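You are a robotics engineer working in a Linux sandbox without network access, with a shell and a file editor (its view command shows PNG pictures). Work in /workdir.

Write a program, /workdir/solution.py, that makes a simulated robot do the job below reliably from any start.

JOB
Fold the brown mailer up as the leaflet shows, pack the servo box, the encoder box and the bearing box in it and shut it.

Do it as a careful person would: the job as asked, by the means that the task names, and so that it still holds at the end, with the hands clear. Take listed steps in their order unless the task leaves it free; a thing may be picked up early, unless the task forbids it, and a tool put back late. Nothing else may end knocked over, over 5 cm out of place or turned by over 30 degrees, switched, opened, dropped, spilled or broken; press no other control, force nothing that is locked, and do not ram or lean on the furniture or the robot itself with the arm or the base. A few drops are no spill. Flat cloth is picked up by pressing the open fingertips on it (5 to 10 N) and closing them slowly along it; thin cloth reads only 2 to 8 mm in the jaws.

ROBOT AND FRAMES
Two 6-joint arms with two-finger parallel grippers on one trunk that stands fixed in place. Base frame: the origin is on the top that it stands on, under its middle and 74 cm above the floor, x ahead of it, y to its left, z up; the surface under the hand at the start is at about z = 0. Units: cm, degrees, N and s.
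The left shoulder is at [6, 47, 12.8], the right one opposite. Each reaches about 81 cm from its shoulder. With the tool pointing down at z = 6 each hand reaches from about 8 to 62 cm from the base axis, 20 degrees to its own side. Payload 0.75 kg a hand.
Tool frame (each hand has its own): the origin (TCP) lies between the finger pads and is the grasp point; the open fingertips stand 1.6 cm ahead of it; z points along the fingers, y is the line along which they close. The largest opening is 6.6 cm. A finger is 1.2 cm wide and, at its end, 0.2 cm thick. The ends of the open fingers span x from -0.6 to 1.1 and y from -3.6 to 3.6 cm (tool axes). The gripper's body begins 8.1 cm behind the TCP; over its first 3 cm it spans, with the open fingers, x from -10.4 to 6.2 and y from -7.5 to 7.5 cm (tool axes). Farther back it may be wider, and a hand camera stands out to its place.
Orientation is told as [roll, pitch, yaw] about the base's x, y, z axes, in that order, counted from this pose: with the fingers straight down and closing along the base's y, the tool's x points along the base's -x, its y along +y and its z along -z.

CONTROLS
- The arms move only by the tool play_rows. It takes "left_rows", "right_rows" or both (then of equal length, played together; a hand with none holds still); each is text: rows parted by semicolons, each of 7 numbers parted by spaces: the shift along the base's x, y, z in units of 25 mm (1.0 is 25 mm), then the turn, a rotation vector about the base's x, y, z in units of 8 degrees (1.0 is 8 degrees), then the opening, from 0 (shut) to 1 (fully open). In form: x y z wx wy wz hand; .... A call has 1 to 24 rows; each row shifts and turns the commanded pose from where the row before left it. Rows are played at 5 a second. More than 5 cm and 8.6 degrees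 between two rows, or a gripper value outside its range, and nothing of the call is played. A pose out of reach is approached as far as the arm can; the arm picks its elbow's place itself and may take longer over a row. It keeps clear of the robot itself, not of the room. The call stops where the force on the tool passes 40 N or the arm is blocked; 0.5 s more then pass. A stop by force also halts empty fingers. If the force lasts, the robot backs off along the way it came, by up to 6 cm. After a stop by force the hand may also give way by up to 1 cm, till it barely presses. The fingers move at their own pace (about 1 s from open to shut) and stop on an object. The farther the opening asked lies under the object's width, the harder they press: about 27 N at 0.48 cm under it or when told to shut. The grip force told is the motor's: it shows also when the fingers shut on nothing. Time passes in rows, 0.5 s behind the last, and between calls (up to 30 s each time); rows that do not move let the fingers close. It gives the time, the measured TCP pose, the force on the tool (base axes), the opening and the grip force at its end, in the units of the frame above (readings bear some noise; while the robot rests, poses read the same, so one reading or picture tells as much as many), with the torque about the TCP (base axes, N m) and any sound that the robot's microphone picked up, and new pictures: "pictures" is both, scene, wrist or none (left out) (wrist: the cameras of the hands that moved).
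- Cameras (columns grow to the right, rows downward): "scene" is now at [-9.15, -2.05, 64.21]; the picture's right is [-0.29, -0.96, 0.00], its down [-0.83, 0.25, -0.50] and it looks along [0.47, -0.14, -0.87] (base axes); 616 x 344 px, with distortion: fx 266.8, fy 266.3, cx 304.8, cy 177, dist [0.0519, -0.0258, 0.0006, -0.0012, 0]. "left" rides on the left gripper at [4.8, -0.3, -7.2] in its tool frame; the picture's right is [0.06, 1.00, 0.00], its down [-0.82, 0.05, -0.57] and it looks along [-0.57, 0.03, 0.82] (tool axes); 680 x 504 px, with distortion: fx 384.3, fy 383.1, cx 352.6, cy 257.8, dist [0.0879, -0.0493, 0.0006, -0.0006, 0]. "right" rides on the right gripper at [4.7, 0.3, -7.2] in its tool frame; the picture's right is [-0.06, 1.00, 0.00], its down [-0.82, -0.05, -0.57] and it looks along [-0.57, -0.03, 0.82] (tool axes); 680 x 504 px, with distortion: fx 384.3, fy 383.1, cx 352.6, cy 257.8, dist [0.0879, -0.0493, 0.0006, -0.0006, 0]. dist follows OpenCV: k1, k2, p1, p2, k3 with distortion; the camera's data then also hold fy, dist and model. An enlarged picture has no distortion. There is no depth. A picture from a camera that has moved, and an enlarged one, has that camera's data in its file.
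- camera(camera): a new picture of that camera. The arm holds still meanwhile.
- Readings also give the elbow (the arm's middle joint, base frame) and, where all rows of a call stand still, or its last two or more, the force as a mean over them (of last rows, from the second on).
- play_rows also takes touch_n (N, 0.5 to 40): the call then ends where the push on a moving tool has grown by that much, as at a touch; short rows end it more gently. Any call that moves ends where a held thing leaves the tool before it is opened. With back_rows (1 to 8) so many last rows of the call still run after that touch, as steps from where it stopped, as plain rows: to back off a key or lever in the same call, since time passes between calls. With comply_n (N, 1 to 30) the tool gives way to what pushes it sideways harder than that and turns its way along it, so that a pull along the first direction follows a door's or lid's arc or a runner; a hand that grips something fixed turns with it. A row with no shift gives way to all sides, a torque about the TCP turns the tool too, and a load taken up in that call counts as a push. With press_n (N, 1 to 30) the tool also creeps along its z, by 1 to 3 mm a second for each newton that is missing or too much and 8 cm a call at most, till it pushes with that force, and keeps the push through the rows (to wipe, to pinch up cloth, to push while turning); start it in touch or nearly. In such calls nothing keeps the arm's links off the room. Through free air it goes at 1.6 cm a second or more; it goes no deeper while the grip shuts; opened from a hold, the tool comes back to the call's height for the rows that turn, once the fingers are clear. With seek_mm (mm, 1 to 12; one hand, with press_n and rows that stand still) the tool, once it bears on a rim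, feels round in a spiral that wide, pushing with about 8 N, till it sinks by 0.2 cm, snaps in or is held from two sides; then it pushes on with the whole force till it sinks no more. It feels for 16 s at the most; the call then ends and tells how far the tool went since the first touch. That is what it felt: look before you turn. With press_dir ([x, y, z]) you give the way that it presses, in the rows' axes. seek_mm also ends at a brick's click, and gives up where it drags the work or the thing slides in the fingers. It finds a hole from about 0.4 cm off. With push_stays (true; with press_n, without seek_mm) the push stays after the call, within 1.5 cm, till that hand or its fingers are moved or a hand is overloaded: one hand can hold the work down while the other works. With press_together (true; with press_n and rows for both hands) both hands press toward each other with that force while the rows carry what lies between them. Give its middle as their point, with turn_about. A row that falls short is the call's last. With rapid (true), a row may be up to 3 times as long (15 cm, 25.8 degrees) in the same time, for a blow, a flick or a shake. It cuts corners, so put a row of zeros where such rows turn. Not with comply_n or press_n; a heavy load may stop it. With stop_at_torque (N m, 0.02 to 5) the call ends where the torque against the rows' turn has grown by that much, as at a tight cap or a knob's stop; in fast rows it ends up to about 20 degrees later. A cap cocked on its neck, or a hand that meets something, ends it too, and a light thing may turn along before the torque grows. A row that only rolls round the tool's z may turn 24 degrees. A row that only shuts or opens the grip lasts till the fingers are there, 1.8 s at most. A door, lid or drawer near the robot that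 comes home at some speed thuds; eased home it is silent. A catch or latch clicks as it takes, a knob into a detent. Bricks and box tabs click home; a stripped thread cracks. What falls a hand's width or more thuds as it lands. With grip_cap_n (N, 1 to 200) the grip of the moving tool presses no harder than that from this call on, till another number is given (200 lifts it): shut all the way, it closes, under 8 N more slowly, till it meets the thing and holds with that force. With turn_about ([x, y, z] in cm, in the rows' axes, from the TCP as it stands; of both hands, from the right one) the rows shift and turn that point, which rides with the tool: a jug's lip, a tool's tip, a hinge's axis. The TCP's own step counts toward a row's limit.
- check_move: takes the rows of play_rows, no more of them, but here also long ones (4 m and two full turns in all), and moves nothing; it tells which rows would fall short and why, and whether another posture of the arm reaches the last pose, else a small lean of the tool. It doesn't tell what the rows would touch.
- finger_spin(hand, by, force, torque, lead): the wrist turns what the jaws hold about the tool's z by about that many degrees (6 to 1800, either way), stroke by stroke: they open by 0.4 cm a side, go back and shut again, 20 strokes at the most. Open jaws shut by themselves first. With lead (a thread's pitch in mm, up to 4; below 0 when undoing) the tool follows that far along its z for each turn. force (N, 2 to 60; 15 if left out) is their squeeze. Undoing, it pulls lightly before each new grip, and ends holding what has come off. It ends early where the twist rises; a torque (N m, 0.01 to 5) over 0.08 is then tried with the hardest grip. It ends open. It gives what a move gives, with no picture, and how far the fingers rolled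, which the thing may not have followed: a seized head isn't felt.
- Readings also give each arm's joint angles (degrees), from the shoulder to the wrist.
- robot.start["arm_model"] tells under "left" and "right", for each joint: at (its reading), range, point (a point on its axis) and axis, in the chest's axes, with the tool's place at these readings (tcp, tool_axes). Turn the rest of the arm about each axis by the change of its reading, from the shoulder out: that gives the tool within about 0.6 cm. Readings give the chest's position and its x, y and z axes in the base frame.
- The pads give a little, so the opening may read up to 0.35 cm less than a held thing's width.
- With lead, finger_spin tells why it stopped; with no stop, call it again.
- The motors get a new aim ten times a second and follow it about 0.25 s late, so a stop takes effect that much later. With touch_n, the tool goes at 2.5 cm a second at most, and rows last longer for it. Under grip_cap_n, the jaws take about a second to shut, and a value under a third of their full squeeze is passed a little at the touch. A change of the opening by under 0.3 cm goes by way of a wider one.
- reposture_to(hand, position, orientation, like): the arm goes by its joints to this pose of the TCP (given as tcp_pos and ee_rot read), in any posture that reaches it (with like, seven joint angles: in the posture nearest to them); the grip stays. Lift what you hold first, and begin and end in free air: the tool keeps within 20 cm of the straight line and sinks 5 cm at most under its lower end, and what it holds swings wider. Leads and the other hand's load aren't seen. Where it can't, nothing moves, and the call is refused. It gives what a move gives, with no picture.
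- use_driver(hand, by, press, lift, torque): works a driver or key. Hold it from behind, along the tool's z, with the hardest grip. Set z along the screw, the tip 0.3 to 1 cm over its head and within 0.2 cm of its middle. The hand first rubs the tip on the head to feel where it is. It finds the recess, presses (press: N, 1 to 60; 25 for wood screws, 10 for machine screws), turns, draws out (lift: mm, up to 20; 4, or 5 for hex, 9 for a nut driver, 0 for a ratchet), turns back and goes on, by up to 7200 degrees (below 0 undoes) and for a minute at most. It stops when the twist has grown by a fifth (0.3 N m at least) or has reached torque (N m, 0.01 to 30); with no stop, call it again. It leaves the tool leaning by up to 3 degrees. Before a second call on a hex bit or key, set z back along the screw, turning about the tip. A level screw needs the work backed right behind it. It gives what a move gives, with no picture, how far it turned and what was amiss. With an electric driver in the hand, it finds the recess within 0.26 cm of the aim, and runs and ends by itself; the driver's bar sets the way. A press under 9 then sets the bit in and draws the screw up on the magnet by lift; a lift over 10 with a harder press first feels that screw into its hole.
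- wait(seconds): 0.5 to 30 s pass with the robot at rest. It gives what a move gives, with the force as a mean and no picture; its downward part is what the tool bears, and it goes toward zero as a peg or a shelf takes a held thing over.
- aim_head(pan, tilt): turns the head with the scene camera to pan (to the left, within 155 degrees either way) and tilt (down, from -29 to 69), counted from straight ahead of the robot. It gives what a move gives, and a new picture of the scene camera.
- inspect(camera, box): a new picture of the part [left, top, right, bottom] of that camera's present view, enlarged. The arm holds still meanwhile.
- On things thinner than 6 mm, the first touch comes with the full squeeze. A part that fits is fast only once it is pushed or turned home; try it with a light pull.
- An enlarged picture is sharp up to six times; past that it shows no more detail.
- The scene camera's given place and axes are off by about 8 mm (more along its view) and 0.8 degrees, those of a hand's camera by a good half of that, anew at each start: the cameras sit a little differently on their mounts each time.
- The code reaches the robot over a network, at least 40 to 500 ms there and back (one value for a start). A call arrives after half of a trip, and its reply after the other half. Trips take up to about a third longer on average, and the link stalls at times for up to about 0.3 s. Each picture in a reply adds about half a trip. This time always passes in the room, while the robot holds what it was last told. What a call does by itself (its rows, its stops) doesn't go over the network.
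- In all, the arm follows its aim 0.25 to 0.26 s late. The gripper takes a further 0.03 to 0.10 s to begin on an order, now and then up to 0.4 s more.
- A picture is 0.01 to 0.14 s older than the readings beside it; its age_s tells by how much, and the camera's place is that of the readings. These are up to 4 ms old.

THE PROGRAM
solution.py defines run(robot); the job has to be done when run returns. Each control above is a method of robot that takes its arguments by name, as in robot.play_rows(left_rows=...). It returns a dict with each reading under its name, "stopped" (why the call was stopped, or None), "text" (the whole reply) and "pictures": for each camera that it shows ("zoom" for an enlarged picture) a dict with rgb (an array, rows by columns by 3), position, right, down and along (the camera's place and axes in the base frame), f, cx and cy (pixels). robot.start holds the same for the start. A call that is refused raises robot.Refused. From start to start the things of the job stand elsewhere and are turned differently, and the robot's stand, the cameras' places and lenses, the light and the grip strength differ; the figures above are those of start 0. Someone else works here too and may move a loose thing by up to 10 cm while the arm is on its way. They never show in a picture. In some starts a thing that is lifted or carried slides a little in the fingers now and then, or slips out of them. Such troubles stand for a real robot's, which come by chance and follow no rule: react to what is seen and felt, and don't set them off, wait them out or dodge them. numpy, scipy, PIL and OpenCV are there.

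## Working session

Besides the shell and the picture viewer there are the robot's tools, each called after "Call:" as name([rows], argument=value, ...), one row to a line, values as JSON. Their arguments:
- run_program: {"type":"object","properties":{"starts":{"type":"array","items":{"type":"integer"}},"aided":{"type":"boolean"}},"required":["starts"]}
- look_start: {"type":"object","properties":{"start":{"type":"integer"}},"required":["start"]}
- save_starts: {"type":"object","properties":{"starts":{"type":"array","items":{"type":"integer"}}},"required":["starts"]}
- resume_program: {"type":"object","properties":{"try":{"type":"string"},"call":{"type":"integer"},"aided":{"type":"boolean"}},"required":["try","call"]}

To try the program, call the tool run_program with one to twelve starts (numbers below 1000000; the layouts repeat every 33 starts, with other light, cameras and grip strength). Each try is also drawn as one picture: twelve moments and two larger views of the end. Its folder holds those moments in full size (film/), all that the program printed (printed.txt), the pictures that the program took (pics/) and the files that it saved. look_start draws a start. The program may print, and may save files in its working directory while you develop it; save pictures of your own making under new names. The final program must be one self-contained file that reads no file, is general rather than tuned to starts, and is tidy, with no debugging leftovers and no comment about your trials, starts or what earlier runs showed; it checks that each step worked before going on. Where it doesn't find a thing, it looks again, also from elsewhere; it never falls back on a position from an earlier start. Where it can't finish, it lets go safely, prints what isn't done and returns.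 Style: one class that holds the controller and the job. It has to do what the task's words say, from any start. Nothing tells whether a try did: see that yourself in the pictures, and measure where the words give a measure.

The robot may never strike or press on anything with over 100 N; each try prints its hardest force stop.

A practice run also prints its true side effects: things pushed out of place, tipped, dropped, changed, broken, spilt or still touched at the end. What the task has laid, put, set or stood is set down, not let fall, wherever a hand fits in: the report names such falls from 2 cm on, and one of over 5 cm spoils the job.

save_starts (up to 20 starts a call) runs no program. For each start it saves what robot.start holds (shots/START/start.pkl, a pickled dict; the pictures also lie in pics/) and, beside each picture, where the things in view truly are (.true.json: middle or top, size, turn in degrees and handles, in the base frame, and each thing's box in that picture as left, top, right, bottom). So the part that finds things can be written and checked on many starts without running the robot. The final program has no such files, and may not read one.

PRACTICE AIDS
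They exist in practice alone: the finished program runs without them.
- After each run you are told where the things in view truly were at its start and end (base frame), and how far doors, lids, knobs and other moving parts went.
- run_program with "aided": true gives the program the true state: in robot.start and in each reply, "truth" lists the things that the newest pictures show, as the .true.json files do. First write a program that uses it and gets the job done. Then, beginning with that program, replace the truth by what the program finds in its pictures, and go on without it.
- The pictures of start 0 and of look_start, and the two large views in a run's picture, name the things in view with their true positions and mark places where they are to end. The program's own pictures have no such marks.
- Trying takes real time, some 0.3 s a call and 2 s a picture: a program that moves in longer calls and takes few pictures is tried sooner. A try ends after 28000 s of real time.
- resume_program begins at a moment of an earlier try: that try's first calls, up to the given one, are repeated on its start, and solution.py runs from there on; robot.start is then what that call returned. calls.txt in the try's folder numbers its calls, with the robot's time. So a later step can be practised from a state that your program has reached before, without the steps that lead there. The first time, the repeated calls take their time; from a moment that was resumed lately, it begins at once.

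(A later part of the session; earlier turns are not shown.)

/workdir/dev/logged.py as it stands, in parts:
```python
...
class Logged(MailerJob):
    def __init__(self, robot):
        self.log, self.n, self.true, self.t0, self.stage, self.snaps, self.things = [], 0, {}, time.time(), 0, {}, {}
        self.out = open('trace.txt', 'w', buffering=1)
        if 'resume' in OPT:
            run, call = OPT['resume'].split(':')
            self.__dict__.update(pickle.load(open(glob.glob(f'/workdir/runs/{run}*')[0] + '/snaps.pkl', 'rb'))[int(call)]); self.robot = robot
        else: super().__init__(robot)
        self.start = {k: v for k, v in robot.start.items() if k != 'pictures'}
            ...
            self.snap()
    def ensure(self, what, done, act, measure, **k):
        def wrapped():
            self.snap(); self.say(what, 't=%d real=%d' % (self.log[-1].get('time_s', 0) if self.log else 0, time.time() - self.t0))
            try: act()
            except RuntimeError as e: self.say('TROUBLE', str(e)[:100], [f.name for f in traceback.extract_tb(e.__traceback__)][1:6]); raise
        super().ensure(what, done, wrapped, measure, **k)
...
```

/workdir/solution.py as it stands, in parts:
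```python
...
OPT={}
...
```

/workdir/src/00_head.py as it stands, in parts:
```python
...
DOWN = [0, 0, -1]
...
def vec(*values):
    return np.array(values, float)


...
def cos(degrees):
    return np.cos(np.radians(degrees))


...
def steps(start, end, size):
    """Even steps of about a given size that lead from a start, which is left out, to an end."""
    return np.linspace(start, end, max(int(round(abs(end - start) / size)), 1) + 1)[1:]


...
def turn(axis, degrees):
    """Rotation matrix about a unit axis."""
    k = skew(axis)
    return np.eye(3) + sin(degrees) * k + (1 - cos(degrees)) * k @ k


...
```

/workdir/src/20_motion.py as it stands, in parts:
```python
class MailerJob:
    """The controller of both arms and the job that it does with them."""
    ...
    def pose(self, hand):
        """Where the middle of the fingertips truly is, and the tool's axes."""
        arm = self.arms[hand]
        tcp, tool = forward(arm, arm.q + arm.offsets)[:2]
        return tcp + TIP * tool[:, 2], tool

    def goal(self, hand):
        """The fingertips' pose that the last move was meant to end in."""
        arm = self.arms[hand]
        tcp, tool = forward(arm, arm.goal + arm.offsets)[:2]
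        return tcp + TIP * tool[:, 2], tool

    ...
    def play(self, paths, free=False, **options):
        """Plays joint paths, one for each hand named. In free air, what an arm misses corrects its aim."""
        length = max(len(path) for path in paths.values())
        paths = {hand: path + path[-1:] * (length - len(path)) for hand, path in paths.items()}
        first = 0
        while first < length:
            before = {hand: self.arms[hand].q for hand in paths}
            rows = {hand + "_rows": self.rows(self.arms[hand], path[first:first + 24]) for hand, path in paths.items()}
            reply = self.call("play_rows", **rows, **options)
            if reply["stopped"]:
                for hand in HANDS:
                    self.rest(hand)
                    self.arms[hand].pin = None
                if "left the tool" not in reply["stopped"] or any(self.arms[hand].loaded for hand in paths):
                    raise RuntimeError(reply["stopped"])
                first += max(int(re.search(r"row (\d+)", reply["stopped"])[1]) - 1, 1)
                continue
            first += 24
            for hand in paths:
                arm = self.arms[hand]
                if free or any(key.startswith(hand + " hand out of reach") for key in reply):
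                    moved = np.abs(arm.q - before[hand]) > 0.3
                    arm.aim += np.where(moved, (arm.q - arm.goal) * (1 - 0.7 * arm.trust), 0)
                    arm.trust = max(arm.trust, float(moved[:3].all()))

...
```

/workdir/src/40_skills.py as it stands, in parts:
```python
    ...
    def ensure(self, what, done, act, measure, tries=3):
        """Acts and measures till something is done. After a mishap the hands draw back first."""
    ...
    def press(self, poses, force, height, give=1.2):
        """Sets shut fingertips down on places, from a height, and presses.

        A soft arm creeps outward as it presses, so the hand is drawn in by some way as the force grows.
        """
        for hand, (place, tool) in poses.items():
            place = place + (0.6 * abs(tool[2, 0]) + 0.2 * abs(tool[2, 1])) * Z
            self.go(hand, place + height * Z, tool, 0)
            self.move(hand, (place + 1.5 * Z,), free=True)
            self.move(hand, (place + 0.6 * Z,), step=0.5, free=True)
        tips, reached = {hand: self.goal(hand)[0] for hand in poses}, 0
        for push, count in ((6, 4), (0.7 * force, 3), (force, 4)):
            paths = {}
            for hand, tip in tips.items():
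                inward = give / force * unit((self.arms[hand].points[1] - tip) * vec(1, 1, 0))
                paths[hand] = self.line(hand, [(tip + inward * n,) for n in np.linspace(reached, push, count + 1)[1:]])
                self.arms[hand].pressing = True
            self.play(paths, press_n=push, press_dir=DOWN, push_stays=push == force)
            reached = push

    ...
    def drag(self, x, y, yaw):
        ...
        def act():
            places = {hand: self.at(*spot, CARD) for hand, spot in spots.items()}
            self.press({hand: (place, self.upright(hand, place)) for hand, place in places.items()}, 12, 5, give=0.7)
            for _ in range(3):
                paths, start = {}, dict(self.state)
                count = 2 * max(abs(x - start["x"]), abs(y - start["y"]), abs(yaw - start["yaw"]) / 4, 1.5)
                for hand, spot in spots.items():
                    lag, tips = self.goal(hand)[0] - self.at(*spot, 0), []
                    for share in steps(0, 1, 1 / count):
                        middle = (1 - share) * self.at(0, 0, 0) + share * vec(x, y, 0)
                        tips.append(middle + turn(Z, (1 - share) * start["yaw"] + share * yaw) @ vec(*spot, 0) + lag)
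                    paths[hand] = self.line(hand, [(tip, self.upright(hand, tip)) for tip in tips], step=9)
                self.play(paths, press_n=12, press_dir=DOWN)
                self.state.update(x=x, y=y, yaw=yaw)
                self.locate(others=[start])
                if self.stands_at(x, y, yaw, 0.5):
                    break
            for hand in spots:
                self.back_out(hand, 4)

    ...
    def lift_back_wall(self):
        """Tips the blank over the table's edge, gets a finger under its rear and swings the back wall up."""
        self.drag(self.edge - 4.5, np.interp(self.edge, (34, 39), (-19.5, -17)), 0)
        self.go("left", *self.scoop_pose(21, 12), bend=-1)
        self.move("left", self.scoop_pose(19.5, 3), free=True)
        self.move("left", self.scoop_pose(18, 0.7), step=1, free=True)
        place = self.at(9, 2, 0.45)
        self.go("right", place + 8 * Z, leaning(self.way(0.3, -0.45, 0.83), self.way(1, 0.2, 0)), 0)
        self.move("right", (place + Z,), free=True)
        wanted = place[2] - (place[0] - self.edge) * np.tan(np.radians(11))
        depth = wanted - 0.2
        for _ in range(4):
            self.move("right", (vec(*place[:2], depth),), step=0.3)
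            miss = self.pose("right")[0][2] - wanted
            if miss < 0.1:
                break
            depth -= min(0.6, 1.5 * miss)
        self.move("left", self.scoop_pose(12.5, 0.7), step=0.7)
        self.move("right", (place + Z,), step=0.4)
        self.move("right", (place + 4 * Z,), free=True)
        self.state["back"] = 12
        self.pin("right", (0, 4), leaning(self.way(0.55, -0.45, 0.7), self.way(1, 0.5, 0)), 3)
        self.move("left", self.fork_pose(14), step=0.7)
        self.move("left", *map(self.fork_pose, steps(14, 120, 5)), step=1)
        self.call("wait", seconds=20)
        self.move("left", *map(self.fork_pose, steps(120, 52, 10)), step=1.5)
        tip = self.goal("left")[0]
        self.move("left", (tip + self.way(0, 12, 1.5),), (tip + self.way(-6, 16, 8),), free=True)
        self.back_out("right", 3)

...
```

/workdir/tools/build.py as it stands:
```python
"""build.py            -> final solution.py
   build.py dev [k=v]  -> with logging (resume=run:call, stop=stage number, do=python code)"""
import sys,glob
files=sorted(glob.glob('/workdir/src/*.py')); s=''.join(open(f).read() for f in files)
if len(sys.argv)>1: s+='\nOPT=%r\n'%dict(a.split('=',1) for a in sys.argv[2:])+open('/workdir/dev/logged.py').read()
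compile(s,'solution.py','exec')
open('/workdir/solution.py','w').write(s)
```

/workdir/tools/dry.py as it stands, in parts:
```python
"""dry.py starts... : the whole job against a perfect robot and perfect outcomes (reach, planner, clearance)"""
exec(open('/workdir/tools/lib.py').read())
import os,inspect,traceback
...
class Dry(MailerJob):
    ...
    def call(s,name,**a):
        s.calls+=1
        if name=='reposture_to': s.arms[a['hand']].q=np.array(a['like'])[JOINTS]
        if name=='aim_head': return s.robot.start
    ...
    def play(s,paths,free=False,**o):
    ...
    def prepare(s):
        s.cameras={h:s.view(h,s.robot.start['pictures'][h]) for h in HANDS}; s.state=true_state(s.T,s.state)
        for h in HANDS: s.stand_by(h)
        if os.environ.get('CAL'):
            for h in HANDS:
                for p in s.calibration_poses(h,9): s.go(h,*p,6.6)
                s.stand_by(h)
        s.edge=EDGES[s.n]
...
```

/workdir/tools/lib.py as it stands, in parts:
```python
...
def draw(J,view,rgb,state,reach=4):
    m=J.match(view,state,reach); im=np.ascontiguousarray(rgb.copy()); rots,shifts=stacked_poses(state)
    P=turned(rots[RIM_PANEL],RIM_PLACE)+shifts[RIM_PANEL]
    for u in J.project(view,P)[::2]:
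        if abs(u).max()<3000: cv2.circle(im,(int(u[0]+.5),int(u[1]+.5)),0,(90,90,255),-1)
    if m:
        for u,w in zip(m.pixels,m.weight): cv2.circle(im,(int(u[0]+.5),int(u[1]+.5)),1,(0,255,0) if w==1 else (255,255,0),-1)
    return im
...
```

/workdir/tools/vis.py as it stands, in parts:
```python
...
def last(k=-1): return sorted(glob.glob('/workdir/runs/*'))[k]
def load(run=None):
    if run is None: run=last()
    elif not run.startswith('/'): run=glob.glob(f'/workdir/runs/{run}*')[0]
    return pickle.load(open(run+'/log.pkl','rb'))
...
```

Call:
run_program(starts=[1], aided=true)

```text
start 1: the program ran to its end; ended at 352 s after 197 calls; force stops 1, the hardest at 40 N; side effects: none; picture: runs/054_start1/film.png
truly, at the start (base frame, cm): brown mailer middle [19.6, -4.1, 0.2], turned 90.0 degrees; servo box middle [28.1, -50.8, 0.9], turned 49.0 degrees; brown mailer inside top [19.2, -4.2, 0.3], turned 90.0 degrees; encoder box middle [31.8, 18.3, 0.8], turned 112.0 degrees; bearing box middle [1.8, 20.1, 0.8], turned 39.0 degrees; brown mailer right front ear middle [29.6, 9.4, 0.2], turned to -0.0 degrees (shut 90.0, open 0.0); brown mailer right outer wall middle [19.4, 10.4, 0.2], turned to -0.0 degrees (shut 90.0, open 0.0); brown mailer front wall middle [29.8, -4.1, 0.2], turned to 0.0 degrees (shut 90.0, open 0.0); brown mailer right wall top middle [19.4, 14.3, 0.2], turned to 0.0 degrees (shut 90.0, open 0.0); brown mailer left front ear middle [29.8, -17.6, 0.2], turned to -0.0 degrees (shut 90.0, open 0.0); brown mailer right inner wall middle [19.4, 18.3, 0.2], turned to 0.0 degrees (shut 90.0, open 0.0); brown mailer left inner wall middle [19.7, -26.6, 0.2], turned to 0.0 degrees (shut 90.0, open 0.0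); brown mailer left wall top middle [19.7, -22.6, 0.2], turned to 0.0 degrees (shut 90.0, open 0.0); brown mailer left outer wall middle [19.7, -18.6, 0.2], turned to 0.0 degrees (shut 90.0, open 0.0); brown mailer right back ear middle [9.3, 9.3, 0.2], turned to 0.0 degrees (shut 90.0, open 0.0); brown mailer back wall middle [9.2, -4.2, 0.2], turned to -0.0 degrees (shut 90.0, open 0.0)
truly, at the end (base frame, cm): brown mailer middle [33.6, -18.7, 0.2], turned 91.0 degrees; servo box middle [28.1, -50.8, 0.9], turned 49.0 degrees; brown mailer inside top [33.2, -18.7, 0.3], turned 91.0 degrees; encoder box middle [28.4, 51.7, 0.8], turned -180.0 degrees; bearing box middle [28.0, 42.3, 0.8], turned 0.0 degrees; brown mailer left inner wall middle [34.0, -41.1, 0.2], turned to 0.0 degrees (shut 90.0, open 0.0); brown mailer left wall top middle [33.9, -37.2, 0.2], turned to 0.1 degrees (shut 90.0, open 0.0); brown mailer left back ear middle [23.7, -32.4, 0.2], turned to 0.0 degrees (shut 90.0, open 0.0); brown mailer left outer wall middle [33.9, -33.2, 0.2], turned to -0.0 degrees (shut 90.0, open 0.0); brown mailer left lid wing middle [13.3, -31.5, 0.2], turned to 0.1 degrees (shut 90.0, open 0.0); brown mailer left front ear middle [44.0, -32.1, 0.1], turned to 0.0 degrees (shut 90.0, open 0.0); brown mailer back wall middle [23.3, -18.9, 0.2], turned to -0.0 degrees (shut 90.0, open 0.0); brown mailer lid middle [13.2, -19.1, 0.2], turned to 0.0 degrees (shut 90.0, open 0.0); brown mailer front wall middle [43.9, -18.6, 0.1], turned to -1.5 degrees (shut 90.0, open 0.0); brown mailer tuck flap middle [3.4, -19.2, 0.2], turned to 0.0 degrees (shut 90.0, open 0.0); brown mailer right back ear middle [23.2, -5.4, 0.5], turned to 7.4 degrees (shut 90.0, open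 0.0)
truly, parts that move: brown mailer right front ear turns from 90 (shut) to 0 (open) degrees: -0 at the start, -0 to -0 on the way, 0 at the end; brown mailer right outer wall turns from 90 (shut) to 0 (open) degrees: -0 at the start, -0 to -0 on the way, -0 at the end; brown mailer front wall turns from 90 (shut) to 0 (open) degrees: 0 at the start, -2.7 to 0.1 on the way, -1.5 at the end; brown mailer right wall top turns from 90 (shut) to 0 (open) degrees: 0 at the start, 0 to 0.8 on the way, 0.4 at the end; brown mailer left front ear turns from 90 (shut) to 0 (open) degrees: -0 at the start, -0 to -0 on the way, 0 at the end; brown mailer right inner wall turns from 90 (shut) to 0 (open) degrees: 0 at the start, 0 to 0.1 on the way, 0.1 at the end; brown mailer left inner wall turns from 90 (shut) to 0 (open) degrees: 0 at the start, 0 to 0 on the way, 0 at the end; brown mailer left wall top turns from 90 (shut) to 0 (open) degrees: 0 at the start, 0 to 0.1 on the way, 0.1 at the end
slide the blank: stopped in row 4 (left hand): the force on the tool passed its limit at 40 N (the readings are from after the stop); the commanded pose is now the measured one
lift the back wall: the mailer is not seen as it should be
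lift the back wall: the mailer is not seen as it should be
lift the back wall: the mailer is not seen as it should be
Stopped, could not lift the back wall. Not done: raising the front and back wall, folding the ears, locking the side walls, folding the lid's flaps, packing the boxes, shutting the lid.
```

```bash
cd /workdir && cat runs/054*/trace.txt | cut -c1-190
```

```text
#0 == 0 prepare
#54 calibrated True edge 38.8 [-0.  -0.1  0.7] [-0.   0.3 -0.1 -0.6  0.5  0.7] [ 1.3  0.3 -0.  -3.3 -0.4  0.5] real=167
#54 == 1 clear_table
#55 clear the boxes away t=0 real=170
#71    encoder box scene err [ 0.  -0.1] 3.0 like 0.61
#72    measure x=19.6 y=-4.2 yaw=1  
#72 clear the boxes away t=0 real=199
#88    encoder box scene err [-0.  -0.1] 1.0 like 0.61
#89    measure x=19.6 y=-4.2 yaw=1  
#89 == 2 raise_walls
#89 lift the back wall t=0 real=229
#89 slide the blank t=0 real=229
#99 STOP ['drag', 'lift_back_wall'] in row 4 (left hand): the force on the tool passed its limit at 40 N (the rea
#99 TROUBLE stopped in row 4 (left hand): the force on the tool passed its limit at 40 N (the readings are from  ['act', 'play']
#106    ensure x=20.2 y=-4.6 yaw=1  
#106 slide the blank t=0 real=266
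#118    act x=34.0 y=-16.4 yaw=0  
#125    ensure x=34.1 y=-16.7 yaw=-0  
#144    pin x=34.1 y=-16.7(+0.6) yaw=-0 back!0 LbackE!21 sup 0.50 
#144 TROUBLE the mailer is not seen as it should be ['lift_back_wall', 'pin', 'locate', 'locate']
#149    measure_b x=34.0 y=-17.5 yaw=1 back=1 LbackE=6 RbackE=0  
#149 lift the back wall t=0 real=358
#166    pin x=34.0 y=-17.5(+0.3) yaw=1 back!0 LbackE!22 sup 0.50 
#166 TROUBLE the mailer is not seen as it should be ['lift_back_wall', 'pin', 'locate', 'locate']
#171    measure_b x=33.7 y=-18.1 yaw=1 back=1 LbackE=7 RbackE=0  
#171 lift the back wall t=0 real=401
#188    pin x=33.7 y=-18.1(+0.4) yaw=1 back!0 LbackE!21 sup 0.50 
#188 TROUBLE the mailer is not seen as it should be ['lift_back_wall', 'pin', 'locate', 'locate']
#193    measure_b x=33.6 y=-18.7 yaw=1 back=1 LbackE=7 RbackE=0  
#197 END x=34 y=-19 yaw=1 tilt=0 LfrontE=0 Louter=-0 front=-2 Ltop=0 RfrontE=0 Linner=0 Rinner=0 Rtop=0 Router=-0 LbackE=7 back=-0 RbackE=0 Lwing=0 lid=0 Rwing=0 tuck=0 real=447
```

```bash
cd /workdir && cat > tools/show.py <<'E'
"""show.py RUN call [call...] [w=600] : pictures of logged calls, side by side, with the estimated (blue) model -> view/s.png"""
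exec(open('/workdir/tools/lib.py').read())
args=[a for a in sys.argv[1:] if '=' not in a]; opt=dict(a.split('=') for a in sys.argv[1:] if '=' in a)
R=Run(args[0]); ims=[]
for n in map(int,args[1:]):
    e=R.at(n)
    if not e['pictures']: e=next(x for x in R.log if x['n']>=n and x['pictures'])
    J=R.job(e['n']); view,rgb=R.view(J,e)
    st=R.next_state(e['n']) if opt.get('m','est')=='est' else {**e['state'],**e['true']}
    im=rgb if opt.get('m')=='0' else draw(J,view,rgb,st); w=int(opt.get('w',600)); im=cv2.resize(im,(w,int(w*im.shape[0]/im.shape[1])),interpolation=cv2.INTER_AREA)
    cv2.putText(im,str(e['n']),(4,16),0,.55,(255,255,0),2); ims.append(im)
c=int(opt.get('c',2)); h=max(i.shape[0] for i in ims); ims=[np.pad(i,((0,h-i.shape[0]),(0,0),(0,0))) for i in ims]; ims+=[0*ims[0]]*(-len(ims)%min(c,len(ims)))
cv2.imwrite('/workdir/view/s.png',np.vstack([np.hstack(ims[i:i+c]) for i in range(0,len(ims),c)])[...,::-1])
E
cat >> tools/lib.py <<'E'
class Run:
    def __init__(s,run):
        s.dir=glob.glob(f'/workdir/runs/{run}*')[0]; s.log=pickle.load(open(s.dir+'/log.pkl','rb')); s.snaps=pickle.load(open(s.dir+'/snaps.pkl','rb'))
    def at(s,n): return next(e for e in s.log if e['n']==n)
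    def next_state(s,n): return next((e for e in s.log if e['n']>n and not e['pictures']),s.log[-1])['state']
    def job(s,n):
        J=MailerJob.__new__(MailerJob); k=min([k for k in s.snaps if k>=n] or [max(s.snaps)]); import copy; J.__dict__.update(copy.deepcopy(s.snaps[k])); e=s.at(n); J.state=dict(e['state'])
        for h,(q,g,op,off) in e['arms'].items(): a=J.arms[h]; a.q,a.goal,a.opening=q,g,op
        return J
    def view(s,J,e):
        (k,p),=e['pictures'].items(); p=dict(p,rgb=cv2.imdecode(p['rgb'],1)[...,::-1].copy()); v=J.view(e['args'].get('camera','scene'),p)
        return v,(p['rgb'] if p.get('dist') is None else cv2.undistort(p['rgb'],v.lens,vec(*p['dist'])))
E
cat > tools/cl.py <<'E'
"""cl.py RUN a b : logged calls with tips in the (true) mailer frame, miss from goal, force"""
exec(open('/workdir/tools/lib.py').read())
np.set_printoptions(precision=1,floatmode='fixed')
R=Run(sys.argv[1]); J=R.job(int(sys.argv[2])); last={}
f=lambda v,p=1:' '.join('%.*f'%(p,x) for x in v)
for e in R.log:
    if int(sys.argv[2])<=e['n']<=int(sys.argv[3]):
        T={**e['state'],**e['true']}; out=[]
        for h,(q,g,op,off) in e['arms'].items():
            if h+'_rows' in e['args'] or e['call']=='wait' and h+'_force' in e:
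                a=J.arms[h]; a.q,a.goal=q,g; tip=J.pose(h)[0]; Rm=turn(Z,T['yaw'])
                out.append('%s[%s] miss[%s] F[%s] op%.1f'%(h[0],f((tip-vec(T['x'],T['y'],0))@Rm),f((tip-J.goal(h)[0])@Rm),f(np.array(e[h+'_force'])@Rm,0),op))
        ch=['%s=%.*f'%(k.replace('left ','L').replace('right ','R').replace(' ear','E'),k in'xy',v) for k,v in e['true'].items() if last and abs(v-last.get(k,v))>(.25 if k in 'xy' else 1.5)]
        for k,v in e['true'].items():
            if k not in last or abs(v-last[k])>(.25 if k in 'xy' else 1.5): last[k]=v
        print(e['n'],'/'.join(w[:9] for w in e['who']),e['call'] if e['call']!='play_rows' else e['args'].get('press_n',''),*out,*ch,'STOP' if e.get('stopped') else '',e.get('heard') or '')
E
python3 tools/cl.py 054 90 144; python3 tools/show.py 054 143 144 w=640
```

```text
90 go/press  l[-1.6 12.5 5.4] miss[0.1 0.1 0.0] F[-4 14 -0] op0.0  
91 press/drag  l[-1.6 12.3 2.0] miss[0.1 -0.1 0.1] F[1 -3 6] op0.0  
92 press/drag  l[-1.6 12.4 1.1] miss[0.1 -0.1 0.1] F[2 -2 7] op0.0  
93 go/press  r[-1.2 -8.8 5.4] miss[0.2 -0.2 0.0] F[-0 2 6] op0.0  
94 press/drag  r[-1.4 -8.6 1.8] miss[0.0 -0.0 -0.1] F[0 3 6] op0.0  
95 press/drag  r[-1.4 -8.6 0.9] miss[0.0 -0.0 -0.1] F[0 1 7] op0.0  
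96 press/drag 6 l[-1.7 12.5 0.5] miss[0.0 -0.2 -0.5] F[4 -11 0] op0.0 r[-1.4 -8.7 0.5] miss[0.1 0.2 -0.5] F[5 8 4] op0.0  
97 press/drag 8.399999999999999 l[-1.4 12.4 0.4] miss[0.2 -0.4 -0.6] F[1 -5 15] op0.0 r[-1.5 -8.6 0.5] miss[0.2 0.5 -0.5] F[3 3 18] op0.0  
98 press/drag 12 l[-1.4 12.4 0.4] miss[0.2 -0.6 -0.6] F[1 -2 19] op0.0 r[-1.5 -8.6 0.5] miss[0.3 0.7 -0.5] F[1 3 21] op0.0  
99 drag/lift_back 12 l[-1.3 12.3 0.4] miss[-11.1 9.4 -0.6] F[6 -13 3] op0.0 r[-1.5 -8.6 0.5] miss[-10.9 10.8 -0.5] F[2 -7 3] op0.0 x=20.3 y=-4.8 STOP 
100 back_out/let_go 1 l[-1.5 12.2 0.4] miss[-0.0 0.0 0.0] F[4 -10 6] op0.0  
101 back_out/let_go  l[-1.6 12.5 1.4] miss[-0.3 0.4 -0.5] F[1 -4 -8] op0.0 y=-4.5  
102 back_out/let_go  l[-1.9 14.5 10.3] miss[0.1 0.1 -0.3] F[-2 -1 -10] op0.0  
103 back_out/let_go 1 r[-1.7 -8.6 0.5] miss[-0.4 0.2 0.0] F[2 5 4] op0.0  
104 back_out/let_go  r[-1.8 -8.9 1.7] miss[-0.1 -0.3 -0.3] F[-0 1 -11] op0.0  
105 back_out/let_go  r[-2.2 -10.3 10.7] miss[0.1 -0.2 -0.2] F[2 1 -8] op0.0  
106 look/look_at inspect  
107 go/press  l[-1.6 12.6 5.6] miss[-0.1 0.1 0.2] F[-3 14 -0] op0.0  
108 press/drag  l[-1.3 12.3 1.9] miss[0.1 -0.2 0.0] F[2 -3 7] op0.0  
109 press/drag  l[-1.5 12.5 0.9] miss[-0.1 -0.0 -0.1] F[2 -3 7] op0.0  
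110 go/press  r[-1.7 -8.4 5.5] miss[-0.2 0.1 0.1] F[1 1 6] op0.0  
111 press/drag  r[-1.3 -8.4 1.9] miss[0.2 0.1 0.0] F[1 1 5] op0.0  
112 press/drag  r[-1.7 -8.5 0.9] miss[-0.1 0.1 -0.1] F[-1 1 6] op0.0  
113 press/drag 6 l[-1.5 12.7 0.4] miss[0.1 -0.2 -0.6] F[3 -13 2] op0.0 r[-1.5 -8.7 0.5] miss[0.1 0.1 -0.5] F[4 10 3] op0.0  
114 press/drag 8.399999999999999 l[-1.4 12.6 0.4] miss[0.1 -0.3 -0.6] F[0 2 16] op0.1 r[-1.5 -8.7 0.4] miss[0.2 0.2 -0.5] F[-1 -1 21] op0.0  
115 press/drag 12 l[-1.5 12.6 0.4] miss[0.2 -0.6 -0.6] F[2 -0 22] op0.1 r[-1.5 -8.7 0.4] miss[0.2 0.4 -0.5] F[0 0 21] op0.0  
116 drag/lift_back 12 l[-1.2 11.9 0.5] miss[0.0 -0.6 -0.5] F[-10 19 17] op0.0 r[-0.9 -9.0 0.3] miss[0.3 0.9 -0.6] F[-14 -6 20] op0.0 x=31.8 y=-14.6  
117 drag/lift_back 12 l[-1.0 11.8 0.5] miss[0.3 -0.7 -0.5] F[-11 20 18] op0.0 r[-0.9 -9.1 0.3] miss[0.5 0.8 -0.6] F[-13 -3 18] op0.0 x=33.9 y=-16.4  
118 look/look_at inspect  
119 back_out/drag 1 l[-1.0 11.8 0.5] miss[0.3 -0.7 -0.4] F[6 -13 1] op0.0  
120 back_out/drag  l[-1.2 12.1 1.8] miss[-0.2 0.3 -0.3] F[-2 2 -10] op0.0  
121 back_out/drag  l[-2.0 14.0 5.1] miss[0.0 0.2 -0.2] F[9 -17 -5] op0.0  
122 back_out/drag 1 r[-0.9 -9.1 0.4] miss[0.5 0.4 -0.6] F[3 4 1] op0.0 y=-16.7  
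123 back_out/drag  r[-0.9 -9.4 1.6] miss[0.0 -0.3 -0.2] F[1 1 -9] op0.0  
124 back_out/drag  r[-1.4 -9.3 5.9] miss[-0.1 0.1 0.1] F[1 -0 -10] op0.0  
125 look/look_at inspect  
126 go/lift_back  l[11.6 45.4 18.7] miss[0.1 -0.0 -0.2] F[14 -8 2] op6.6  
127 go/lift_back reposture_to  
128 go/lift_back  l[-11.3 19.4 14.7] miss[0.1 0.1 -0.1] F[3 -0 5] op6.6  
129 lift_back/raise_wal  l[-11.6 17.7 6.0] miss[-0.2 -0.1 0.2] F[3 -3 5] op6.6  
130 lift_back/raise_wal  l[-11.6 16.4 3.6] miss[-0.2 0.0 0.0] F[-4 11 6] op6.6  
131 go/lift_back  r[9.0 1.7 8.5] miss[-0.1 -0.3 0.0] F[-14 -7 -1] op0.0  
132 lift_back/raise_wal  r[9.0 1.9 1.4] miss[-0.1 -0.0 -0.0] F[2 -0 6] op0.0  
133 lift_back/raise_wal  r[9.0 2.0 -0.4] miss[0.1 0.0 0.2] F[2 2 7] op0.0 x=34.2 tilt=8 front=-2  
134 lift_back/raise_wal  l[-11.6 11.4 3.5] miss[0.0 0.1 -0.0] F[-5 15 4] op6.6 LbackE=3 back=-2  
135 lift_back/raise_wal  r[9.0 2.2 1.8] miss[0.1 0.0 0.4] F[1 0 -9] op0.0 tilt=3 Router=3 LbackE=8  
136 lift_back/raise_wal  r[9.2 2.2 4.8] miss[0.2 -0.1 0.4] F[-0 2 -7] op0.0 y=-17.0  
137 go/press  r[-0.0 4.3 3.9] miss[0.1 0.0 0.4] F[14 8 -6] op0.0  
138 press/pin  r[-0.3 4.3 2.1] miss[-0.2 -0.0 0.0] F[3 2 4] op0.0  
139 press/pin  r[-0.1 4.2 1.0] miss[0.0 -0.1 -0.1] F[-4 -3 6] op0.0 LbackE=13  
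140 press/pin 6 r[-0.0 4.3 0.7] miss[0.2 0.1 -0.5] F[12 7 -0] op0.0 Router=0 LbackE=14  
141 press/pin 14.0 r[-0.1 4.3 0.4] miss[0.4 0.3 -0.8] F[8 2 12] op0.0 y=-17.3 tilt=0 LbackE=21 back=0  
142 press/pin 20 r[-0.1 4.2 0.3] miss[0.6 0.6 -0.8] F[6 0 25] op0.0  
143 look/look_at inspect  
144 look/locate camera  
```

View /workdir/view/s.png

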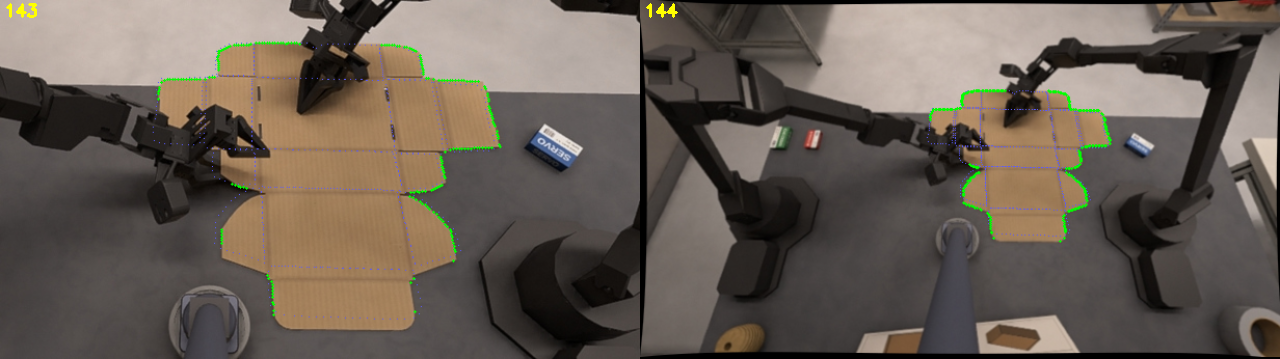

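```bash
cd /workdir && python3 - <<'E'
p='src/40_skills.py'; s=open(p).read()
s=s.replace('''        self.state["back"] = 12
''','''        self.state["left back ear"] = 20
''')
s=s.replace('((6, 4), (0.7 * force, 3), (force, 4))','((6, 4), (3 + force / 2, 3), (force, 4))')
s=s.replace('for hand, place in places.items()}, 12, 5, give=0.7)','for hand, place in places.items()}, 8, 5, give=0.3)')
s=s.replace('self.play(paths, press_n=12, press_dir=DOWN)','self.play(paths, press_n=8, press_dir=DOWN)')
s=s.replace('''for share in steps(0, 1, 1 / count):
                        middle''','''for share in (1 - cos(steps(0, 180, 180 / count))) / 2:
                        middle''').replace('count = 2 * max(abs(x - start["x"]), abs(y - start["y"]), abs(yaw - start["yaw"]) / 4, 1.5)','count = 6 + 2.5 * max(abs(x - start["x"]), abs(y - start["y"]), abs(yaw - start["yaw"]) / 4)')
open(p,'w').write(s)
p='dev/logged.py'; s=open(p).read()
s=s.replace("self.log[-1].get('time_s', 0) if self.log else 0","self.reply.get('time_s', 0)").replace("[int(call)]); self.robot = robot","[int(call)]); self.robot = robot; self.reply = robot.start")
s=s.replace("    def ensure(self, what, done, act, measure, **k):\n","    def ensure(self, what, done, act, measure, **k):\n        if 'tries' in OPT and k.get('tries', 3) < 7: k['tries'] = int(OPT['tries'])\n")
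open(p,'w').write(s)
E
python3 tools/build.py dev resume=054:125 tries=2
```

```text
(no output)
```

Call:
resume_program(try="054_start1", call=125, aided=true)

```text
start 1: the program ran to its end; ended at 414 s after 80 calls; force stops 2, the hardest at 40 N; side effects: none; picture: runs/055_start1/film.png
truly, at the start (base frame, cm): brown mailer middle [19.6, -4.1, 0.2], turned 90.0 degrees; servo box middle [28.1, -50.8, 0.9], turned 49.0 degrees; brown mailer inside top [19.2, -4.2, 0.3], turned 90.0 degrees; encoder box middle [31.8, 18.3, 0.8], turned 112.0 degrees; bearing box middle [1.8, 20.1, 0.8], turned 39.0 degrees; brown mailer right front ear middle [29.6, 9.4, 0.2], turned to -0.0 degrees (shut 90.0, open 0.0); brown mailer right outer wall middle [19.4, 10.4, 0.2], turned to -0.0 degrees (shut 90.0, open 0.0); brown mailer front wall middle [29.8, -4.1, 0.2], turned to 0.0 degrees (shut 90.0, open 0.0); brown mailer right wall top middle [19.4, 14.3, 0.2], turned to 0.0 degrees (shut 90.0, open 0.0); brown mailer left front ear middle [29.8, -17.6, 0.2], turned to -0.0 degrees (shut 90.0, open 0.0); brown mailer right inner wall middle [19.4, 18.3, 0.2], turned to 0.0 degrees (shut 90.0, open 0.0); brown mailer left inner wall middle [19.7, -26.6, 0.2], turned to 0.0 degrees (shut 90.0, open 0.0); brown mailer left wall top middle [19.7, -22.6, 0.2], turned to 0.0 degrees (shut 90.0, open 0.0); brown mailer left outer wall middle [19.7, -18.6, 0.2], turned to 0.0 degrees (shut 90.0, open 0.0); brown mailer right back ear middle [9.3, 9.3, 0.2], turned to 0.0 degrees (shut 90.0, open 0.0); brown mailer back wall middle [9.2, -4.2, 0.2], turned to -0.0 degrees (shut 90.0, open 0.0)
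truly, at the end (base frame, cm): brown mailer middle [33.4, -15.2, 0.2], turned 70.0 degrees; servo box middle [28.1, -50.8, 0.9], turned 49.0 degrees; encoder box middle [28.4, 51.7, 0.8], turned -180.0 degrees; bearing box middle [28.0, 42.3, 0.8], turned 0.0 degrees; brown mailer left lid wing middle [19.6, -23.4, 13.5], turned to 0.1 degrees (shut 90.0, open 0.0); brown mailer left inner wall middle [25.8, -36.2, 0.2], turned to -0.0 degrees (shut 90.0, open 0.0); brown mailer left wall top middle [27.1, -32.6, 0.2], turned to 1.0 degrees (shut 90.0, open 0.0); brown mailer left outer wall middle [28.5, -28.8, 0.2], turned to 0.0 degrees (shut 90.0, open 0.0); brown mailer left back ear middle [21.5, -25.2, 3.5], turned to -6.1 degrees (shut 90.0, open 0.0); brown mailer left front ear middle [38.4, -31.3, 0.2], turned to 1.0 degrees (shut 90.0, open 0.0); brown mailer tuck flap middle [21.5, -10.8, 22.9], turned to -0.0 degrees (shut 90.0, open 0.0); brown mailer lid middle [23.9, -11.7, 13.5], turned to -0.1 degrees (shut 90.0, open 0.0); brown mailer back wall middle [26.3, -12.6, 3.7], turned to 75.1 degrees (shut 90.0, open 0.0); brown mailer front wall middle [43.1, -18.7, 0.2], turned to 0.1 degrees (shut 90.0, open 0.0); brown mailer right lid wing middle [28.2, 0.0, 13.6], turned to 1.5 degrees (shut 90.0, open 0.0); brown mailer right inner wall middle [41.1, 5.9, 0.2], turned to 0.5 degrees (shut 90.0, open 0.0)
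truly, parts that move: brown mailer right front ear turns from 90 (shut) to 0 (open) degrees: -0 at the start, -0 to 0.3 on the way, 0.3 at the end; brown mailer right outer wall turns from 90 (shut) to 0 (open) degrees: -0 at the start, -1.2 to 0.6 on the way, 0 at the end; brown mailer front wall turns from 90 (shut) to 0 (open) degrees: 0 at the start, -2.4 to 0.1 on the way, 0.1 at the end; brown mailer right wall top turns from 90 (shut) to 0 (open) degrees: 0 at the start, 0 to 1.4 on the way, 0.7 at the end; brown mailer left front ear turns from 90 (shut) to 0 (open) degrees: -0 at the start, -0 to 1.1 on the way, 1 at the end; brown mailer right inner wall turns from 90 (shut) to 0 (open) degrees: 0 at the start, 0 to 0.5 on the way, 0.5 at the end; brown mailer left inner wall turns from 90 (shut) to 0 (open) degrees: 0 at the start, 0 to 0 on the way, -0 at the end; brown mailer left wall top turns from 90 (shut) to 0 (open) degrees: 0 at the start, -0.1 to 1.3 on the way, 1 at the end
slide the blank: the mailer is not seen as it should be
fold the back wall up: the mailer is not seen as it should be
fold the back wall up: stopped in row 6 (left hand): the force on the tool passed its limit at 40 N (the readings are from after the stop); the commanded pose is now the measured one
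Stopped, could not fold the back wall up. Not done: raising the front and back wall, folding the ears, locking the side walls, folding the lid's flaps, packing the boxes, shutting the lid.
```

```bash
cd /workdir && cat runs/055*/trace.txt | cut -c1-190
```

```text
#125 == 2 raise_walls
#125 lift the back wall t=241 real=0
#143    pin x=34.2 y=-17.0 yaw=1  
#153    measure_b x=34.4 y=-17.4 yaw=5 back=52 LbackE=7 RbackE=0  
#153 fold the back wall up t=314 real=136
#153 slide the blank t=314 real=136
#167    act x=30.7 y=-16.0 yaw=-3 sup 0.50 
#170    act x=29.4 y=-15.3 yaw=-5 sup 0.48 
#170 TROUBLE the mailer is not seen as it should be ['act', 'locate', 'locate']
#178    ensure x=29.4(+0.4) y=-15.3 yaw=-5 sup 0.46 
#178 TROUBLE the mailer is not seen as it should be ['<lambda>', 'fold_back_wall', 'drag', 'ensure', 'ensure']
#179    measure_b x=29.1 y=-15.1 yaw=-4 back=49 LbackE=-30(-37) RbackE=-18(-18) sup 0.80 
#179 fold the back wall up t=358 real=232
#186    pin x=29.1 y=-15.0 yaw=-4 LbackE!7 RbackE!0 sup 0.80 
#194    <lambda> x=29.6 y=-15.2 yaw=-5 back=143(+2) LbackE!-8 RbackE!-9  
#195 STOP ['overfold', 'fold_back_wall'] in row 6 (left hand): the force on the tool passed its limit at 40 N (the rea
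#195 TROUBLE stopped in row 6 (left hand): the force on the tool passed its limit at 40 N (the readings are from  ['<lambda>', 'fold_back_wall', 'overfold', 'move', 'play']
#200    measure_b x=31.0 y=-15.5 yaw=-10 back=60(-26) LbackE=-15(-12) RbackE=-1(+5) sup 0.74 
#205 END x=33 y=-15 yaw=-20 tilt=0 LfrontE=0 Louter=0 front=0 Ltop=1 RfrontE=1 Linner=0 Rinner=-0 Rtop=1 Router=0 LbackE=-4 back=75 RbackE=-6 Lwing=2 lid=-0 Rwing=0 tuck=-0 real=318
```

```bash
cd /workdir && python3 tools/cl.py 055 144 205 | grep -v "press/\|back_out"; python3 tools/show.py 055 166 177 179 200 w=560
```

```text
144 lift_back/raise_wal  l[-11.8 8.1 3.1] miss[0.4 0.4 -0.1] F[-5 25 8] op6.6  
145 lift_back/raise_wal  l[-5.8 9.4 5.9] miss[-0.7 0.1 -0.8] F[-7 4 -14] op6.6 LbackE=11 back=66  
146 lift_back/raise_wal  l[-2.5 9.7 4.1] miss[-1.4 -0.3 0.3] F[-6 7 -8] op6.6 back=106  
147 lift_back/raise_wal wait l[-2.2 9.5 4.8] miss[-1.1 -0.5 1.0] F[-4 -3 -6] op6.6 r[-0.2 4.2 0.3] miss[1.1 0.4 -0.8] F[3 -2 23] op0.0 LbackE=5  
148 lift_back/raise_wal  l[-7.8 9.0 6.5] miss[0.2 0.1 -0.1] F[-8 14 5] op6.6 LbackE=7 back=54  
149 lift_back/raise_wal  l[-12.6 25.3 14.5] miss[0.3 0.0 -0.2] F[9 -10 -8] op6.6  
153 look/look_at inspect  
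154 go/press  l[20.6 41.6 42.6] miss[-0.0 0.0 -0.1] F[2 -1 -11] op0.0  
155 go/press reposture_to  
156 go/press  l[-1.8 12.6 5.7] miss[-0.4 0.1 0.2] F[-6 17 0] op0.0  
159 go/press  r[-1.5 -8.3 5.1] miss[-0.0 0.2 -0.3] F[11 6 -2] op0.0  
165 drag/fold_back 8 l[-1.4 12.5 0.4] miss[1.4 -1.0 -0.7] F[11 -13 13] op0.0 r[-2.3 -7.8 0.3] miss[1.1 0.1 -0.6] F[13 -0 13] op0.0 x=30.8 y=-16.1 yaw=-3 back=50  
166 look/look_at inspect  
167 look/locate camera  
168 drag/fold_back 8 l[-1.4 12.5 0.5] miss[1.5 -0.9 -0.7] F[10 -10 12] op0.0 r[-2.6 -7.8 0.3] miss[0.8 0.3 -0.6] F[12 2 13] op0.0 x=29.5 y=-15.4 yaw=-5  
169 look/look_at inspect  
170 look/locate camera  
177 look/look_at inspect  
178 look/locate camera  
179 look/look_at inspect  
180 go/press  r[2.3 -15.9 4.7] miss[-0.3 0.1 0.0] F[1 1 6] op0.0  
186 look/look_at inspect  
187 go/fold_back  l[12.8 44.9 18.4] miss[-0.4 0.1 -0.5] F[15 -6 2] op0.0  
188 go/fold_back reposture_to  
189 go/fold_back  l[-12.2 22.3 5.9] miss[-0.2 0.0 0.1] F[4 -5 4] op0.0  
190 fold_back/raise_wal  l[-11.8 19.5 4.0] miss[0.2 0.2 0.2] F[-2 13 17] op0.0  
191 fold_back/raise_wal  l[-11.8 9.4 4.0] miss[0.2 0.1 0.1] F[-2 15 11] op0.0  
192 overfold/fold_back  l[-2.3 1.3 4.7] miss[-0.7 -0.7 1.0] F[-14 21 14] op0.0 x=29.5 LbackE=-3 back=139 RbackE=-4 lid=2  
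193 overfold/fold_back  l[-2.1 1.2 4.5] miss[-0.8 -0.8 1.5] F[-11 9 15] op0.0 LbackE=-8 back=141 RbackE=-8  
194 look/look_at inspect  
195 overfold/fold_back  l[-1.8 0.9 4.2] miss[-0.6 -1.1 3.3] F[-1 0 3] op0.0 x=30.5 yaw=-8 LbackE=-21 back=146 RbackE=-21 STOP 
200 look/look_at inspect  
202 go/stand_by  l[3.0 44.4 42.6] miss[0.1 -0.2 -0.1] F[5 -2 -6] op0.0 x=33.4 yaw=-20  
203 go/stand_by reposture_to  
204 go/stand_by  l[-24.6 51.8 20.7] miss[0.1 -0.1 -0.3] F[8 0 2] op0.0  
205 go/stand_by  r[4.1 -27.1 20.9] miss[0.0 -0.0 -0.1] F[2 1 -8] op0.0  
```

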